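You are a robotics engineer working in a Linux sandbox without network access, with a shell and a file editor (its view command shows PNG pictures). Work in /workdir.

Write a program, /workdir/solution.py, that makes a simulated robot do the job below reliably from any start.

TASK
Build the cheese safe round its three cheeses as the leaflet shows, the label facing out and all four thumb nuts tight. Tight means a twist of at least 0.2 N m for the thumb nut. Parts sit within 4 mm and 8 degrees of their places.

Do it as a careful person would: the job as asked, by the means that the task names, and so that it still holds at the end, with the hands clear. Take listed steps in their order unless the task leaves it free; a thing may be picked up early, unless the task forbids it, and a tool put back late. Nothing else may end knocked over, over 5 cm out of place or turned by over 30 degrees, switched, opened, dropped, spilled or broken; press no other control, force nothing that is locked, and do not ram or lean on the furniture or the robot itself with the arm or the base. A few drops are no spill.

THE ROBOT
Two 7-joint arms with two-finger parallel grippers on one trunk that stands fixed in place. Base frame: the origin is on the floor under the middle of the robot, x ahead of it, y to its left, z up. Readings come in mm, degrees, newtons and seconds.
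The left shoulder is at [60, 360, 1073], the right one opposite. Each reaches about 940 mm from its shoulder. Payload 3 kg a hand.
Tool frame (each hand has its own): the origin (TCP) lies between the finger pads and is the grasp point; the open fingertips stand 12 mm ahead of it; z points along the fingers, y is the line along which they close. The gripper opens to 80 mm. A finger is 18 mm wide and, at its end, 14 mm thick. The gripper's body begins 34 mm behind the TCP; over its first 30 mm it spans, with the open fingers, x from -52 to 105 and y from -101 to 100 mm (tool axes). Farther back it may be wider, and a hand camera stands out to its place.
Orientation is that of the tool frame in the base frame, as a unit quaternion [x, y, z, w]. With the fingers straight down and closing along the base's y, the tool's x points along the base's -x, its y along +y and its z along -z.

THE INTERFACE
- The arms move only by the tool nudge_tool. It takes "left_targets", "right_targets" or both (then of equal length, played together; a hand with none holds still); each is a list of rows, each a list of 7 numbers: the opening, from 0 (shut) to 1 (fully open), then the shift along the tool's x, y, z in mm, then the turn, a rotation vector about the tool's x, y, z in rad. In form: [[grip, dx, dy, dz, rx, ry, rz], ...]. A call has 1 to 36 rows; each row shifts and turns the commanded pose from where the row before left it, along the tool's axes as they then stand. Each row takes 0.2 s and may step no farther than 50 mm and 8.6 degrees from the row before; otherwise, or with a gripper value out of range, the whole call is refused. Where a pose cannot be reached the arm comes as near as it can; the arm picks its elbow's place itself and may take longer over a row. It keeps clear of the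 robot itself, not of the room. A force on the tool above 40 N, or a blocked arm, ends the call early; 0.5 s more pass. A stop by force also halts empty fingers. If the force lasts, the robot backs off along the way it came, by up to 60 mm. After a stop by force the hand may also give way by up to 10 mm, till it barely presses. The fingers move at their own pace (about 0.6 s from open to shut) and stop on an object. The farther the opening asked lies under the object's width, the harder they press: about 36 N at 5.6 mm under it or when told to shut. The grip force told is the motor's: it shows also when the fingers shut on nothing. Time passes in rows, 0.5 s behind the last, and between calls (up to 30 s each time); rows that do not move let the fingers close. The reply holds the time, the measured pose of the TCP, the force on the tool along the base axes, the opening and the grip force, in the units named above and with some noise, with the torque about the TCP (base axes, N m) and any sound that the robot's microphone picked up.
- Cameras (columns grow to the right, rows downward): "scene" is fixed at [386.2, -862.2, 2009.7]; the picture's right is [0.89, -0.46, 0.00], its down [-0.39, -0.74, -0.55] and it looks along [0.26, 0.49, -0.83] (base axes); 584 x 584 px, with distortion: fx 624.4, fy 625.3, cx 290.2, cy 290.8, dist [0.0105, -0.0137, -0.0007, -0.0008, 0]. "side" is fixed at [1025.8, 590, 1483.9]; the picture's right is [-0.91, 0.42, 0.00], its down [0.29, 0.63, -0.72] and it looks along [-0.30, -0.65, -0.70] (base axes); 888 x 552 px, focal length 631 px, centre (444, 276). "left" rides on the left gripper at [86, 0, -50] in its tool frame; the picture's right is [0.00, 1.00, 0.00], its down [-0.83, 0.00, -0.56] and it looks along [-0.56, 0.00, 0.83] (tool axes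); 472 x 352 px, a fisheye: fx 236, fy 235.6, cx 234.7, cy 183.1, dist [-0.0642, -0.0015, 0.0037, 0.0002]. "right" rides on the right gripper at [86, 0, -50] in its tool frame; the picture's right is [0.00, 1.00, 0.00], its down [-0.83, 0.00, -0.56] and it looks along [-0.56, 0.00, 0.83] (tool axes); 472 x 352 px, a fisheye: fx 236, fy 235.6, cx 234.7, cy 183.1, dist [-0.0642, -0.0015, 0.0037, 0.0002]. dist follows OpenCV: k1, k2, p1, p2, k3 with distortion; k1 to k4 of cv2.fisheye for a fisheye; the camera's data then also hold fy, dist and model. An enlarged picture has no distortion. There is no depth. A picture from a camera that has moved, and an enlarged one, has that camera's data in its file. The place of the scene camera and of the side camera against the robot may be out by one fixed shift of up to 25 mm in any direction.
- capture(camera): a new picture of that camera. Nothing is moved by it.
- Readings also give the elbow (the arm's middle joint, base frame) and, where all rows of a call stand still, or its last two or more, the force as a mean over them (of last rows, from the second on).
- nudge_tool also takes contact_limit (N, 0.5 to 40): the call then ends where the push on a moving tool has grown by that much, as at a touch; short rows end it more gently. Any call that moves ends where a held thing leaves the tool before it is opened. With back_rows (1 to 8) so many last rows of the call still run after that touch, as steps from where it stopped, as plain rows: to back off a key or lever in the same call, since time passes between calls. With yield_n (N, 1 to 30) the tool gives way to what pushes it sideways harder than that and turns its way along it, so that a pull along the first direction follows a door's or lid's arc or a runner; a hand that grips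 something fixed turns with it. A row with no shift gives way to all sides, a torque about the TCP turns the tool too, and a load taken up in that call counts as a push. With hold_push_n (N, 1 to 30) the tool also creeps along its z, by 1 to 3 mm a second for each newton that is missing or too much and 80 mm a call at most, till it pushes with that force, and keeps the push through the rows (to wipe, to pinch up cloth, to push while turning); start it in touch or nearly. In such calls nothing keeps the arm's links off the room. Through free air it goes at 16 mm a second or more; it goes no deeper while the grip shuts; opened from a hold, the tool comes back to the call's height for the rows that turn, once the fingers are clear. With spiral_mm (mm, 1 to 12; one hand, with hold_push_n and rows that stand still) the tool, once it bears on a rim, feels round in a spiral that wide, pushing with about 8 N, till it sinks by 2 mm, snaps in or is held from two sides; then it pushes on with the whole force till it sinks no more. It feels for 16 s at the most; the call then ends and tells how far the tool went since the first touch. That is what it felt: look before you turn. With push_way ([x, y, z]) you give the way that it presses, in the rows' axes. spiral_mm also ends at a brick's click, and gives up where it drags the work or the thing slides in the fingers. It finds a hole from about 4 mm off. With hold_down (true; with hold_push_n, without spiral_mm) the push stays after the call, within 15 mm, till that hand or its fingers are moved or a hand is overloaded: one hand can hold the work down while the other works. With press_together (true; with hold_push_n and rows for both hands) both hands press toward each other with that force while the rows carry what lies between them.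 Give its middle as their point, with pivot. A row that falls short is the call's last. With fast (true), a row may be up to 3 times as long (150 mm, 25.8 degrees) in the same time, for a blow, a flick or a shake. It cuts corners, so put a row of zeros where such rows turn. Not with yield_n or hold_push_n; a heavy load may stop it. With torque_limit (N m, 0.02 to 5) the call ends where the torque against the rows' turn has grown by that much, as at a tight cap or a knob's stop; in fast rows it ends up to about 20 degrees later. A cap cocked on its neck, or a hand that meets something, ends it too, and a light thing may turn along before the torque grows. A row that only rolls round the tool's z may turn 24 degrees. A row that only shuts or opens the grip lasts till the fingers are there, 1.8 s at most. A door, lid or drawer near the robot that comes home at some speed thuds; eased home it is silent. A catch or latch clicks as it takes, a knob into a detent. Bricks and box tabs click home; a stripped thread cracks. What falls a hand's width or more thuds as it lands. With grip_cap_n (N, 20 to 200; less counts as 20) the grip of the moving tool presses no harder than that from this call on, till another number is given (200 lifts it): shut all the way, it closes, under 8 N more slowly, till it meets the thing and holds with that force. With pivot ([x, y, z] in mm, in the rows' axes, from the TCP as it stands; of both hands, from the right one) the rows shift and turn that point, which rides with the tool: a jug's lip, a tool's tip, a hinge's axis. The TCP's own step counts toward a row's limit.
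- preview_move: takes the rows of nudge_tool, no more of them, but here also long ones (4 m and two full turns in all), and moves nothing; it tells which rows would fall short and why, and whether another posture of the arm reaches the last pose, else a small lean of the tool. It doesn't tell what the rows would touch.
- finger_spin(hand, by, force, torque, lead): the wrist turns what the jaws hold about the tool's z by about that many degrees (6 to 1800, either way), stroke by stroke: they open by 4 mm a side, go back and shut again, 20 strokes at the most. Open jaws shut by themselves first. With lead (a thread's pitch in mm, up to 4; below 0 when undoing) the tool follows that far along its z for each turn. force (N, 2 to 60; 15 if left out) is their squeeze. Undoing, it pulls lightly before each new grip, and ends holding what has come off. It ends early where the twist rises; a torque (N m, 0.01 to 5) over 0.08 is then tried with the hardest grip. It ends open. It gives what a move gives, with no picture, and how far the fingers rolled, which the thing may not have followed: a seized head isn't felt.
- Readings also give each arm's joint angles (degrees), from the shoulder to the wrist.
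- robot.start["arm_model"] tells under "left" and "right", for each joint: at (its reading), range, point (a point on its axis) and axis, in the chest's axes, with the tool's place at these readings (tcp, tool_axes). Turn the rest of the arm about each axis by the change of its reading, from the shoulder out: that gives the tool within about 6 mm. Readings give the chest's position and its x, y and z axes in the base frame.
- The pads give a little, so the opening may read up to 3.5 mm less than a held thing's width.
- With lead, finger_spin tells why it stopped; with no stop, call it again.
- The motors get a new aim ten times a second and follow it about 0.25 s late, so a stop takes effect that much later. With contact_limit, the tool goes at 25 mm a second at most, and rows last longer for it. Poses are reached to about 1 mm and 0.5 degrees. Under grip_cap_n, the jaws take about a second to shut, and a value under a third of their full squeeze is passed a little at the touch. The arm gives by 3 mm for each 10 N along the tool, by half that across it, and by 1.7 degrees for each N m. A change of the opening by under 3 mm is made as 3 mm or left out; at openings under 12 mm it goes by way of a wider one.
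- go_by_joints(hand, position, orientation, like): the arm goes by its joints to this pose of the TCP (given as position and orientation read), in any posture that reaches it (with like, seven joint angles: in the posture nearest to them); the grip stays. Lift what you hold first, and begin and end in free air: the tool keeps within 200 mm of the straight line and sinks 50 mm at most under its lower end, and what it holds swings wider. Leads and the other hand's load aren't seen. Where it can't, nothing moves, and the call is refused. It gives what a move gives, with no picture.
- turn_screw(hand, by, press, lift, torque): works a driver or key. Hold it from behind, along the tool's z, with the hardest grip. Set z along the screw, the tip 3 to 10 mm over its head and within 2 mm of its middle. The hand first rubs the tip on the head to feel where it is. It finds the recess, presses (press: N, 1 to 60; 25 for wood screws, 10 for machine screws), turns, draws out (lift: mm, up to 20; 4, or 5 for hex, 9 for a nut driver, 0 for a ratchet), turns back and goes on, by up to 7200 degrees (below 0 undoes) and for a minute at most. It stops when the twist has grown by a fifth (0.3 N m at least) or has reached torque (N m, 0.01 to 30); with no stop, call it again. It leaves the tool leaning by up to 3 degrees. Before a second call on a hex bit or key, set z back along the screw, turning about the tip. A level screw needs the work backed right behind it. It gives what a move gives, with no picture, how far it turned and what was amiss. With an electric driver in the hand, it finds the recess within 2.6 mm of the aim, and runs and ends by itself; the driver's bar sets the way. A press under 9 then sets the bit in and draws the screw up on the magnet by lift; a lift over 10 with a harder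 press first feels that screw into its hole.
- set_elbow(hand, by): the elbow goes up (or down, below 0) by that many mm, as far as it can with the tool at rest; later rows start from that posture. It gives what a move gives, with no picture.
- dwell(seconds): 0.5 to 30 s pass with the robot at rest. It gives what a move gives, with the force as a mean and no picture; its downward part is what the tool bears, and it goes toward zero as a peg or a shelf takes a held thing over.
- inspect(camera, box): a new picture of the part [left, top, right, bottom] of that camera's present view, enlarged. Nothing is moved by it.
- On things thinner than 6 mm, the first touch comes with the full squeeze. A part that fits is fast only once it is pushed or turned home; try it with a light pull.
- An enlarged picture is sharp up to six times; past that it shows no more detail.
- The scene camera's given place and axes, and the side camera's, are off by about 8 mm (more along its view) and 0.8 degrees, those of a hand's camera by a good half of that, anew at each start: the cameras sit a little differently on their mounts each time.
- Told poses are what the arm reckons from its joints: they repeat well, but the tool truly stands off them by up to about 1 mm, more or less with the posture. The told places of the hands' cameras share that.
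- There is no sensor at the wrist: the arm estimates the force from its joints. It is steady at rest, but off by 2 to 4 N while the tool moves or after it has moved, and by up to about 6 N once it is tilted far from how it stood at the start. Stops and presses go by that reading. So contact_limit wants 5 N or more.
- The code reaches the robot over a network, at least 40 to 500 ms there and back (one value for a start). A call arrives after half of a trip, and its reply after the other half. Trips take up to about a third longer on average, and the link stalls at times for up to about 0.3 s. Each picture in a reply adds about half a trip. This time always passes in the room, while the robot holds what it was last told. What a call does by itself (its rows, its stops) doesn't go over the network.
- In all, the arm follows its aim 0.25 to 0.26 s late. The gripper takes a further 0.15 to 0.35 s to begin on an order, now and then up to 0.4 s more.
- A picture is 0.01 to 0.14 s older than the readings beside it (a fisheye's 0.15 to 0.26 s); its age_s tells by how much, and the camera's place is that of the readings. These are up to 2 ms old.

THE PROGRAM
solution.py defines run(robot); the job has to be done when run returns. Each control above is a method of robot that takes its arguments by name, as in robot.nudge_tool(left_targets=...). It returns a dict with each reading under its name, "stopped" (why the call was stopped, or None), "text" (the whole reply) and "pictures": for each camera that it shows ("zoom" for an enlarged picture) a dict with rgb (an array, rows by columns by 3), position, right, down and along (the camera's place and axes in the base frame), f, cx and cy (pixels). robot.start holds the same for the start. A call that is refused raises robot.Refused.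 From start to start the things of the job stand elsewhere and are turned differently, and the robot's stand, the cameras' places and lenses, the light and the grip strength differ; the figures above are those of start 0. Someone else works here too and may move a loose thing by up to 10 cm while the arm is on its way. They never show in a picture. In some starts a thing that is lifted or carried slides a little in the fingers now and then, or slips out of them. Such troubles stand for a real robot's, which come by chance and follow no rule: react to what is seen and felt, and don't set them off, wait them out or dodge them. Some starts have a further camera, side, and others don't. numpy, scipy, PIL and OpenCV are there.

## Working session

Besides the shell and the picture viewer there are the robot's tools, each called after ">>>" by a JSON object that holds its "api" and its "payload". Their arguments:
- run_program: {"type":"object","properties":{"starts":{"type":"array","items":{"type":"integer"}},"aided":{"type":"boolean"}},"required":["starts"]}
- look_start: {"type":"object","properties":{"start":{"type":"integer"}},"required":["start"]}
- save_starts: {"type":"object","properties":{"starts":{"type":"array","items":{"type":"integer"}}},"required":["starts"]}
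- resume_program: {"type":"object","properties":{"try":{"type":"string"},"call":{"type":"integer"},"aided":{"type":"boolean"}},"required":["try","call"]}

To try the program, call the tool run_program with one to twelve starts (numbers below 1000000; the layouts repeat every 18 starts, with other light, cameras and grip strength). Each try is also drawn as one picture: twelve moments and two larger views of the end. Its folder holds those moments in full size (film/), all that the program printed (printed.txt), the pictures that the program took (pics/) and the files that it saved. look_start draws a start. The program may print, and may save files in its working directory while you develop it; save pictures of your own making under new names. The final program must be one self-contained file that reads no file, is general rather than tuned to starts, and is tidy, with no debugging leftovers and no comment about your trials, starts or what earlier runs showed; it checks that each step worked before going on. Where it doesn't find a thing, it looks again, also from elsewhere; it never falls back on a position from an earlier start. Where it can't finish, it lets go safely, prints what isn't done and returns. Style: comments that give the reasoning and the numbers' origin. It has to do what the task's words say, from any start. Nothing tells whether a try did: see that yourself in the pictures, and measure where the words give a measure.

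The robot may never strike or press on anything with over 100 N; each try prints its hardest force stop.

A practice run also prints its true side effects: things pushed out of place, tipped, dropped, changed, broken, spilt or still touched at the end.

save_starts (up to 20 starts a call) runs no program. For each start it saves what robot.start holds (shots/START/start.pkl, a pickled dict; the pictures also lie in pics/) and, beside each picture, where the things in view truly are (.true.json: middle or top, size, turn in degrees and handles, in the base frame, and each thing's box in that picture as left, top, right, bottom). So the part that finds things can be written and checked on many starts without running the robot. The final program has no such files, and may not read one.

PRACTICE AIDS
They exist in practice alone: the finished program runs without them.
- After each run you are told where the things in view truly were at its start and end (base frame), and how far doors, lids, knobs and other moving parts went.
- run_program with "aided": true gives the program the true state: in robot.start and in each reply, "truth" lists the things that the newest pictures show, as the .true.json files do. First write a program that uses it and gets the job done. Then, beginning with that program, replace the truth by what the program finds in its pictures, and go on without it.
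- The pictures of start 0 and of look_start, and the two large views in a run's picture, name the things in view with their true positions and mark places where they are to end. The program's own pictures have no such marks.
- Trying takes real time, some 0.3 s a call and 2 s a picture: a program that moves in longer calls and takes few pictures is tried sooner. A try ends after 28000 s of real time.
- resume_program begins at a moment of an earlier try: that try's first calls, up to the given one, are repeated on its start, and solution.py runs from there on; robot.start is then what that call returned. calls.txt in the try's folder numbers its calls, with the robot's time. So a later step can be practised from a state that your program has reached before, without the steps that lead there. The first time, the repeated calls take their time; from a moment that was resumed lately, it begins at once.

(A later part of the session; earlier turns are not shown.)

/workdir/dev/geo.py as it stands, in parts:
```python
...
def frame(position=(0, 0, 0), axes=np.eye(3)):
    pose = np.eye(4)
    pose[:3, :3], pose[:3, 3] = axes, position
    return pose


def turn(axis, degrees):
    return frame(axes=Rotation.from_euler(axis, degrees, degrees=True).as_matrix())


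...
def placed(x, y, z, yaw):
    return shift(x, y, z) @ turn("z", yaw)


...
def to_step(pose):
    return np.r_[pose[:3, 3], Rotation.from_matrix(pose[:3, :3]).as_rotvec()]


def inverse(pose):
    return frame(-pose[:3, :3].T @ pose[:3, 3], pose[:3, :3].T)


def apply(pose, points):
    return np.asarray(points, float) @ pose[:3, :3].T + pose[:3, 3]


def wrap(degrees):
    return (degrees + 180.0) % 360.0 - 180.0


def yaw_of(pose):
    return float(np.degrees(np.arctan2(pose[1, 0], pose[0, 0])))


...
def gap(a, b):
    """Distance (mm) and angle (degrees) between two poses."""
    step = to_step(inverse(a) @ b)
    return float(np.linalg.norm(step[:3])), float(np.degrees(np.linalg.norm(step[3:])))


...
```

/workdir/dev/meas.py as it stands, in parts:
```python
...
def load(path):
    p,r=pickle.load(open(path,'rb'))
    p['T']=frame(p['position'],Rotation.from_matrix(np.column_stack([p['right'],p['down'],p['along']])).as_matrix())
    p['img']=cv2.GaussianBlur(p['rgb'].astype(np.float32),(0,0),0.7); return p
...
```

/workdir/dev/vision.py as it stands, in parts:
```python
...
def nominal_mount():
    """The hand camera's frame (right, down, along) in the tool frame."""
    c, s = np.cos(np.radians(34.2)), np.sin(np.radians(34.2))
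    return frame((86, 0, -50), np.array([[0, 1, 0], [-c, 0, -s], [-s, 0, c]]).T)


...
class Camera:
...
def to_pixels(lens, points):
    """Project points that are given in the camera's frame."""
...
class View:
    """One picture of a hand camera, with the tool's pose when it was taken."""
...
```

View /tmp/a.png

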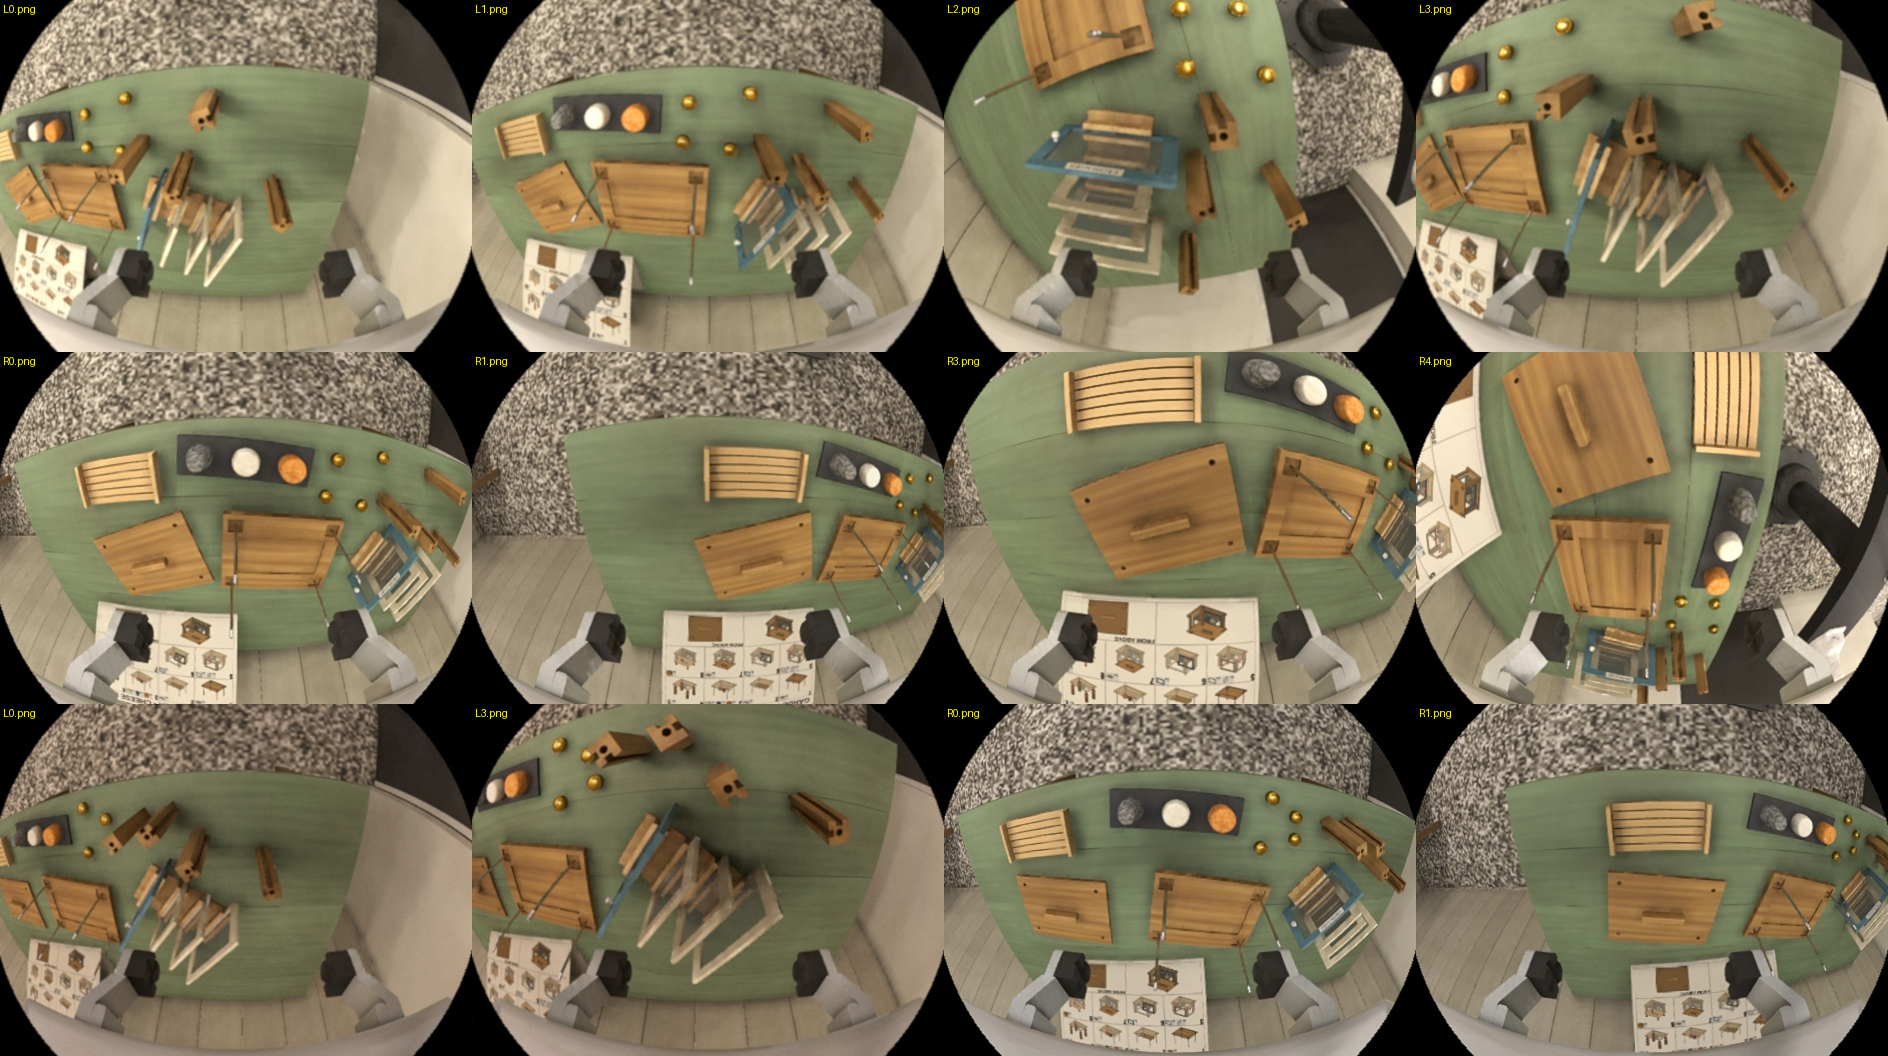

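```bash
cd /workdir; python3 - <<'E'
import pickle,json,glob,numpy as np
for s in range(18):
    st=pickle.load(open(f'shots/{s}/start.pkl','rb'))
    z=set()
    for f in glob.glob(f'shots/{s}/pics/*.true.json'):
        for t in json.load(open(f))['things']:
            if t['name'] in('cheese safe base','grooved post'): z.add(t['foot_top_z'][0])
    print(s,st['chest position'],st['left_position'],st['right_position'],z,list(st['pictures']))
E
cat runs/005_start2/pics/002_left.json; echo; cat runs/006_start0/pics/$(ls runs/006_start0/pics | grep zoom.json | head -1); cat dev/e4.py | head -30; python3 - <<'E'
import pickle,numpy as np
from PIL import Image
p,r=pickle.load(open('/workdir/runs/005_start2/L0.pkl','rb'))
print({k:v for k,v in p.items() if k!='rgb'}); print(r['text'])
print((np.array(Image.open('/workdir/runs/005_start2/pics/002_left.png'))==p['rgb']).all())
E
```

```text
0 [-0.1, 0.0, 1072.9] [557.1, 257.1, 1030.8] [473.2, -211.8, 1050.1] {740.0} ['scene', 'right', 'left', 'side']
1 [0.1, 0.1, 1073.0] [590.1, 348.7, 1028.1] [560.7, -177.1, 1019.9] {740.0} ['scene', 'right', 'left', 'side']
2 [-0.1, 0.1, 1073.0] [533.5, 282.7, 1023.6] [641.0, -167.4, 986.6] {740.0} ['scene', 'right', 'left', 'side']
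3 [0.2, 0.0, 1073.0] [631.5, 225.0, 1064.8] [509.6, -223.6, 1075.9] {740.0} ['scene', 'right', 'left', 'side']
4 [-0.0, 0.1, 1073.1] [531.4, 229.4, 997.7] [507.5, -204.5, 1084.2] {740.0} ['scene', 'right', 'left', 'side']
5 [0.1, 0.2, 1073.0] [633.3, 246.3, 1043.8] [638.4, -251.1, 984.4] {740.0} ['scene', 'right', 'left', 'side']
6 [-0.1, 0.1, 1073.1] [584.5, 289.2, 1002.9] [593.4, -308.5, 1040.1] {740.0} ['scene', 'right', 'left', 'side']
7 [-0.1, 0.3, 1072.9] [605.6, 224.5, 1054.2] [594.4, -198.9, 1052.9] {740.0} ['scene', 'right', 'left', 'side']
8 [0.0, -0.0, 1073.2] [544.5, 247.8, 1077.7] [594.1, -307.0, 1078.0] {740.0} ['scene', 'right', 'left', 'side']
9 [-0.2, 0.1, 1072.9] [570.6, 168.2, 1001.3] [616.3, -306.8, 1037.4] {740.0} ['scene', 'right', 'left', 'side']
10 [0.0, -0.1, 1072.9] [493.0, 205.0, 1050.3] [551.1, -262.3, 1060.3] {740.0} ['scene', 'right', 'left', 'side']
11 [0.0, 0.1, 1073.2] [537.2, 272.6, 1005.1] [580.9, -283.0, 988.1] {740.0} ['scene', 'right', 'left', 'side']
12 [0.1, -0.1, 1073.2] [591.5, 321.3, 1011.1] [533.7, -216.8, 1086.8] {740.0} ['scene', 'right', 'left', 'side']
13 [-0.0, 0.1, 1073.0] [639.6, 257.0, 1029.5] [555.9, -253.9, 1067.4] {740.0} ['scene', 'right', 'left', 'side']
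14 [-0.1, 0.0, 1073.1] [613.0, 223.5, 988.8] [484.6, -168.9, 999.9] {740.0} ['scene', 'right', 'left', 'side']
15 [-0.0, -0.1, 1073.2] [498.8, 254.5, 1091.9] [557.7, -167.6, 1061.0] {740.0} ['scene', 'right', 'left', 'side']
16 [-0.0, -0.1, 1073.1] [559.7, 246.4, 1029.4] [647.5, -244.0, 1082.4] {740.0} ['scene', 'right', 'left', 'side']
17 [-0.0, 0.0, 1072.9] [638.9, 270.3, 1084.4] [530.0, -174.2, 1002.2] {740.0} ['scene', 'right', 'left', 'side']
{"position": [514.0, 298.8, 1130.4], "right": [-0.0022, 1.0, -0.0023], "down": [0.8265, 0.0031, 0.5629], "along": [0.5629, -0.0007, -0.8265], "f": 236.0, "cx": 234.7, "cy": 183.1, "fy": 235.6, "dist": [-0.0642, -0.0015, 0.0037, 0.0002], "model": "fisheye", "age_s": 0.248}
{"position": [533.5, -446.5, 949.8], "right": [-0.002, 1.0, 0.0016], "down": [0.8254, 0.0008, 0.5645], "along": [0.5645, 0.0025, -0.8254], "f": 425.7, "cx": 241.6, "cy": 336.3, "age_s": 0.177}def run(robot):
    b=Bot(robot)
    rack=np.array([616,-448,754]); roof=np.array([832,-442,750]); base=np.array([801,-130,756])
    H='right'
    def go(h,p,yaw,tilt=0): b.move(h,p,tool_R(yaw,tilt)); b.last=robot.dwell(seconds=0.5)
    go(H,[620,-448,900],180); zoom(b,H,'rack_a',rack,[50,92,14]); zoom(b,H,'roof_a',roof,[110,135,10]); zoom(b,H,'cheese_a',[641,-230,772],[25,70,26])
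    go(H,[616,-480,880],270); zoom(b,H,'rack_b',rack,[50,92,14]); zoom(b,H,'rack_b2',rack+[0,-82,0],[50,12,14])
    go(H,[616,-420,900],95); zoom(b,H,'rack_c',rack,[50,92,14])
    go(H,[810,-400,930],95); zoom(b,H,'roof_c',roof,[110,135,10])
    go(H,[820,-442,930],180); zoom(b,H,'roof_b',roof,[110,135,10]); zoom(b,H,'handle_b',roof+[0,0,12],[20,50,14])
    go(H,[810,-470,930],270); zoom(b,H,'roof_d',roof,[110,135,10]); zoom(b,H,'base_d',base,[100,125,10]); zoom(b,H,'handle_d',roof+[0,0,12],[20,50,14])
    go(H,[790,-200,970],270); zoom(b,H,'base_a',base,[100,125,10]); zoom(b,H,'sock_a',base+[-67,97,0],[20,20,5])
    go(H,[790,-200,970],180); zoom(b,H,'base_b',base,[100,125,10]); zoom(b,H,'sock_b',base+[-67,-97,0],[20,20,5]); zoom(b,H,'sock_b2',base+[73,-93,0],[20,20,5]); b.shot(H,'base_bf')
    go(H,[680,-225,930],180); zoom(b,H,'rod_b',base+[-67,-97,140],[8,8,14]); zoom(b,H,'cheese_b',[641,-193,772],[35,110,26]); zoom(b,H,'base_e',base,[100,125,10])
    go(H,[560,-193,800],180,-30); zoom(b,H,'cheese_c',[641,-193,772],[25,100,26]); zoom(b,H,'sock_c',base+[-67,-97,-6],[30,30,10])
    go(H,[560,-300,1000],180)
    # leaflet
    go(H,[800,-380,1050],180,-35); b.shot(H,'leaf_f'); b.shot(H,'leaf_z',[130,110,340,270])
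    go(H,[560,-300,1000],180)
    H='left'
    go(H,[650,131,930],180); zoom(b,H,'post_a',[627,131,868],[22,22,4]); zoom(b,H,'post_a2',[747,125,805],[22,22,68]); zoom(b,H,'nut_a',[599,32,749],[16,16,12]); b.shot(H,'post_af')
    go(H,[640,131,930],90); zoom(b,H,'post_b',[627,131,868],[22,22,4]); zoom(b,H,'nut_b',[620,-21,749],[16,16,12])
    go(H,[640,131,930],260); zoom(b,H,'post_c',[627,131,868],[22,22,4]); zoom(b,H,'post_c2',[639,236,805],[22,22,68])
    go(H,[780,60,950],250); zoom(b,H,'pan_a',[888,127,810],[90,20,64]); zoom(b,H,'pan_a2',[876,210,810],[90,100,64])
    go(H,[780,210,960],180); zoom(b,H,'pan_b',[876,210,810],[90,100,64])
    go(H,[810,380,950],120); zoom(b,H,'pan_c',[864,286,810],[90,20,64])
    go(H,[700,200,1000],180)
    go(H,[560,0,960],180); go(H,[550,0,790],180,-30); zoom(b,H,'nut_c',[620,-21,749],[16,16,12])
{'position': array([ 514. ,  298.8, 1130.4]), 'right': array([-0.0022,  1.    , -0.0023]), 'down': array([0.8265, 0.0031, 0.5629]), 'along': array([ 5.629e-01, -7.000e-04, -8.265e-01]), 'f': 236.0, 'cx': 234.7, 'cy': 183.1, 'fy': 235.6, 'dist': array([-0.0642, -0.0015,  0.0037,  0.0002]), 'model': 'fisheye', 'age_s': 0.248}
clock: 1.3
left_position: [600.5, 299.7, 1080.2]
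left_orientation: [-0.001, 1.0, -0.001, -0.001]
left_contact_force: [-0.5, -1.3, -0.8]
left_moment: [0.08, -0.03, -0.03]
left_gripper_width: 80.0
left_grip_force: 0.0
left_joint angles: [4.4, -1.0, 2.0, 118.3, 0.1, 62.8, 6.4]
left_elbow: [136.9, 350.9, 1390.0]
right_position: [599.5, -179.7, 1079.8]
right_orientation: [0.001, 1.0, 0.0, 0.0]
right_contact_force: [1.1, 2.2, -0.1]
right_moment: [-0.15, 0.11, 0.06]
right_gripper_width: 80.0
right_grip_force: 0.2
right_joint angles: [12.9, 3.2, 5.7, 113.2, -0.4, 63.6, 18.8]
right_elbow: [156.0, -330.1, 1384.0]
left joints allow a turn about the tool's z of: [210.0, -110.0]
right joints allow a turn about the tool's z of: [100.0, -220.0]
chest position: [0.0, 0.1, 1073.0]
chest axes: [[1.0, 0.0, -0.0001], [0.0, 1.0, 0.0], [0.0001, 0.0, 1.0]]
True
```

```bash
cd /workdir; cat > /tmp/t.py <<'E'
for f in ('geo','shapes','vision','devtools'): exec(open(f'/workdir/dev/{f}.py').read())
for f in sorted(glob.glob('/workdir/runs/006_start0/*.pkl'))[:24]:
    p,r=pickle.load(open(f,'rb'))
    h='left' if np.linalg.norm(p['position']-r['left_position'])<110 else 'right'
    T=frame(r[h+'_position'],Rotation.from_quat(r[h+'_orientation']).as_matrix())
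    C=frame(p['position'],np.column_stack([p['right'],p['down'],p['along']]))
    print(f.split('/')[-1],h,to_step(inverse(T)@C@inverse(nominal_mount()))*[1,1,1,57,57,57],p['age_s'])
E
python3 /tmp/t.py
```

```text
base_a.pkl right [ 0.4   0.28  0.44  0.05 -0.16  0.01] 0.186
base_b.pkl right [-0.1   0.06  0.26 -0.06 -0.23 -0.15] 0.168
base_bf.pkl right [-0.1   0.06  0.26 -0.06 -0.23 -0.15] 0.184
base_d.pkl right [ 0.41  0.29  0.3   0.15 -0.17 -0.07] 0.173
base_e.pkl right [ 0.43 -0.21  0.49 -0.04 -0.09 -0.08] 0.181
cheese_a.pkl right [ 0.16  0.16  0.24 -0.09 -0.17 -0.12] 0.169
cheese_b.pkl right [ 0.43 -0.2   0.49 -0.03 -0.09 -0.08] 0.187
cheese_c.pkl right [ 0.55  0.16 -0.09 -0.05 -0.1  -0.04] 0.185
handle_b.pkl right [ 0.19  0.1   0.34 -0.12 -0.13 -0.14] 0.19
handle_d.pkl right [ 0.41  0.29  0.29  0.15 -0.17 -0.07] 0.168
leaf_f.pkl right [ 0.89 -0.14 -0.13 -0.1  -0.13 -0.04] 0.174
leaf_z.pkl right [ 0.8  -0.14 -0.08 -0.1  -0.13 -0.04] 0.185
nut_a.pkl left [-0.24  0.66 -0.63 -0.09 -0.15 -0.07] 0.208
nut_b.pkl left [ 0.67  0.56 -0.1  -0.11  0.11 -0.15] 0.201
nut_c.pkl left [-0.24  0.79 -0.48 -0.17 -0.12 -0.05] 0.219
pan_a.pkl left [-0.55  0.13 -0.58  0.19 -0.2  -0.06] 0.234
pan_a2.pkl left [-0.52  0.23 -0.58  0.19 -0.2  -0.06] 0.205
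pan_b.pkl left [-0.28  0.65 -0.65 -0.1  -0.09 -0.11] 0.224
pan_c.pkl left [ 0.53  0.8  -0.31 -0.13  0.09 -0.07] 0.204
post_a.pkl left [-0.24  0.66 -0.63 -0.09 -0.15 -0.07] 0.21
post_a2.pkl left [-0.24  0.66 -0.63 -0.09 -0.15 -0.07] 0.214
post_af.pkl left [-0.24  0.66 -0.63 -0.09 -0.15 -0.07] 0.202
post_b.pkl left [ 0.67  0.56 -0.1  -0.11  0.11 -0.15] 0.207
post_c.pkl left [-0.45 -0.16 -0.68  0.07 -0.07 -0.08] 0.23
```

```bash
cd /workdir/dev; cat > arms.py <<'E'


# ----------------------------------------------------------------------------
# The arms
# ----------------------------------------------------------------------------

class Mishap(Exception):
    """Something did not go as planned; the step looks again and starts over."""


def tool_pose(x, y, z, yaw, tilt=0.0, lean=0.0):
    """Fingers down with the camera's side heading to `yaw`, then tilted about
    the tool's y and leaned about its x. These six numbers are a 'stance'."""
    return placed(x, y, z, yaw) @ turn("x", 180) @ turn("y", tilt) @ turn("x", lean)


class Arm:
    def __init__(self, name):
        self.name, self.side = name, 1 if name == "left" else -1
        self.shoulder = np.array([60.0, 360.0 * self.side, 1073.0])
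        self.rest = tool_pose(480, 420 * self.side, 1060, 180)
        self.camera = Camera(name)
        self.opening = 80.0         # as asked; `width` is as measured
        self.held = None
        self.pose = self.width = self.force = None

    def read(self, reply):
        axes = Rotation.from_quat(reply[self.name + "_orientation"]).as_matrix()
        self.pose = frame(reply[self.name + "_position"], axes)
        self.width = reply[self.name + "_gripper_width"]
        self.force = np.array(reply[self.name + "_contact_force"])

    def easy_yaw(self, place):
        """The middle of the 310 degrees that the wrist can turn through there."""
        x, y = np.asarray(place)[:2] - self.shoulder[:2]
        return 180 + np.degrees(np.arctan2(y, x)) - 45 * self.side

    def twist(self, pose):
        return wrap(yaw_of(pose) - self.easy_yaw(pose[:3, 3]))

    def stance(self, pose):
        _, pitch, roll = Rotation.from_matrix(pose[:3, :3]).as_euler("ZYX", degrees=True)
        return np.r_[pose[:3, 3], self.easy_yaw(pose[:3, 3]) + self.twist(pose), -pitch, wrap(roll - 180)]

    def spare_reach(self, pose):
        """From the arm model: the wrist's middle lies 207 mm behind the TCP and
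        88 mm aside, and stays within 719 mm of the shoulder."""
        wrist = pose[:3, 3] - 207 * pose[:3, 2] - self.shoulder
        along = wrist @ pose[:3, 2]
        return 719 - np.hypot(along, np.linalg.norm(wrist - along * pose[:3, 2]) - 88)

    def reaches(self, pose, spare=5.0):
        return self.spare_reach(pose) >= spare and abs(self.twist(pose)) < 145

    def route(self, poses, step, degrees):
        """Poses from here through the given ones, no more than a step apart."""
        route, stance = [self.pose], self.stance(self.pose)
        for pose in poses:
            way = self.stance(pose) - stance
            count = int(np.ceil(max(np.linalg.norm(way[:3]) / step, np.linalg.norm(way[3:]) / degrees, 1e-6)))
            route += [tool_pose(*(stance + way * (i + 1) / count)) for i in range(count)]
            stance = stance + way
        return route

    def rows(self, poses, step, degrees=8.0):
        route = self.route(poses, step, degrees)
        return [[self.opening / 80, *map(float, to_step(inverse(a) @ b))] for a, b in zip(route, route[1:])]

    def still(self, count):
        return [[self.opening / 80] + [0.0] * 6] * count


class Rig:
    """Moves and pictures; keeps the arms' readings up to date."""

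    def __init__(self, robot):
        self.robot = robot
        self.left, self.right = self.arms = Arm("left"), Arm("right")
        self.read(robot.start)
        for arm in self.arms:
            arm.camera.lens = {k: v for k, v in robot.start["pictures"][arm.name].items() if k != "rgb"}

    def read(self, reply):
        for arm in self.arms:
            arm.read(reply)
        return reply["stopped"]

    def play(self, rows, **options):
        """Play {arm: rows} together. Returns why they were stopped, if they were."""
        count = max(map(len, rows.values()))
        for first in range(0, count, 36):
            targets = {arm.name + "_targets": (own + arm.still(count - len(own)))[first:first + 36]
                       for arm, own in rows.items()}
            stopped = self.read(self.robot.nudge_tool(**targets, **options))
            if stopped:
                return stopped
        return None

    def move(self, routes, step=45.0, settle=0):
        """Move {arm: poses} through free air; `settle` still rows let the arms come to rest."""
        stopped = self.play({arm: arm.rows(poses, step) + arm.still(settle) for arm, poses in routes.items()})
        if stopped:
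            raise Mishap(stopped)
        for arm, poses in routes.items():
            distance, angle = gap(arm.pose, poses[-1])
            if distance > 6 or angle > 3:
                raise Mishap(f"the {arm.name} arm ended {distance:.0f} mm and {angle:.0f} degrees off its aim")

    def picture(self, arm):
        picture = self.robot.capture(camera=arm.name)["pictures"][arm.name]
        return View(picture, arm.camera, arm.pose, arm.width)

    def enlarged(self, arm, points, margin=6.0):
        """An enlarged picture round these points and `margin` mm more, or None if they are out of view."""
        lens = arm.camera.lens
        seen = apply(inverse(arm.pose @ arm.camera.mount), points)
        seen = seen[seen[:, 2] > np.cos(np.radians(52)) * np.linalg.norm(seen, axis=1)]
        if not len(seen):
            return None
        pixels = to_pixels(lens, seen)
        border = margin * lens["f"] / np.linalg.norm(seen, axis=1)[:, None]
        low, high = (pixels - border).min(0), (pixels + border).max(0)
        # Six times is the most that shows more detail: a box of 472 / 6 pixels.
        half = np.maximum((high - low) / 2, 39)
        size = np.array([472, 352])
        box = np.r_[np.maximum((low + high) / 2 - half, 0), np.minimum((low + high) / 2 + half, size)]
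        if (box[2:] - box[:2]).min() < 20:
            return None
        picture = self.robot.inspect(camera=arm.name, box=[int(b) for b in box])["pictures"]["zoom"]
        return View(picture, arm.camera, arm.pose, arm.width)
E
cat > rec.py <<'E'


# ---------------------------------------------------------------- dev wrapper
import pickle as _pickle, time as _time, traceback as _traceback
class Recorder:
    def __init__(s, robot):
        s._r=robot; s.start=robot.start; s.Refused=robot.Refused; s.n=0; s.clock=robot.start.get('clock',0)
        s.f=open('record.pkl','wb'); s.log=open('log.txt','w'); s._dump('start',{},robot.start)
    def _dump(s,name,kw,r):
        if isinstance(r,dict):
            r=dict(r); r['pictures']={c:{**{k:v for k,v in p.items() if k!='rgb'},'png':cv2.imencode('.png',p['rgb'])[1]} for c,p in r.get('pictures',{}).items()}
        _pickle.dump((name,kw,r),s.f); s.f.flush()
    def note(s,*a):
        print(f'[{s.n} {s.clock:.0f}]',*a,file=s.log); s.log.flush()
    def __getattr__(s,name):
        def call(**kw):
            try: r=getattr(s._r,name)(**kw)
            except s.Refused as e:
                s.n+=1; s._dump(name,kw,str(e)); s.note('REFUSED',name,e); raise
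            s.n+=1; s.clock=r.get('clock',s.clock); s._dump(name,kw,r)
            if r.get('stopped'): s.note('stopped',name,r['stopped'])
            return r
        return call
E
cat > e5.py <<'E'
def run(robot):
    robot=Recorder(robot); g=Rig(robot); L,R=g.arms
    def zoom(arm,x0,x1,y0,y1,z0=740,z1=760):
        P=np.array([[x,y,z] for x in np.linspace(x0,x1,6) for y in np.linspace(y0,y1,6) for z in (z0,z1)])
        return g.enlarged(arm,P)
    base=(710,930,-230,30); roof=(730,960,-540,-270); rack=(570,740,-560,-320)
    def go(l,r):
        g.move({L:[tool_pose(*l)],R:[tool_pose(*r)]},settle=2)
        robot.note('err',to_step(inverse(tool_pose(*l))@L.pose)*[1,1,1,57,57,57],to_step(inverse(tool_pose(*r))@R.pose)*[1,1,1,57,57,57])
        g.picture(L); g.picture(R)
    np.set_printoptions(suppress=True,precision=2)
    go((590,250,1080,180),(610,-260,1080,180)); zoom(R,*base); zoom(R,*roof); zoom(R,*rack); zoom(L,570,800,30,390,870,870); zoom(L,740,980,40,350,870,870)
    go((660,-20,1020,180),(680,-480,1010,180)); zoom(L,*base); zoom(R,*roof); zoom(R,*rack)
    go((720,90,1010,90),(760,-330,1010,270)); zoom(L,*base); zoom(R,*base); zoom(R,*roof); zoom(L,570,800,30,200,870,870)
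    go((720,330,1010,110),(740,-260,1010,110)); zoom(R,*roof); zoom(R,*rack); zoom(L,740,980,40,350,870,870); zoom(L,570,800,100,390,870,870)
    go((720,110,1010,235),(720,-400,1010,180)); zoom(L,740,980,40,350,870,870); zoom(R,*roof); zoom(R,*base)
    for k in range(3):
        g.play({R:R.still(1)}); robot.note('still',R.pose[:3,3])
    for k in range(3):
        g.move({R:[tool_pose(720,-400,1010,180)]},settle=1); robot.note('again',R.pose[:3,3])
E
cat geo.py shapes.py vision.py arms.py rec.py e5.py > ../solution.py
```

```text
(no output)
```

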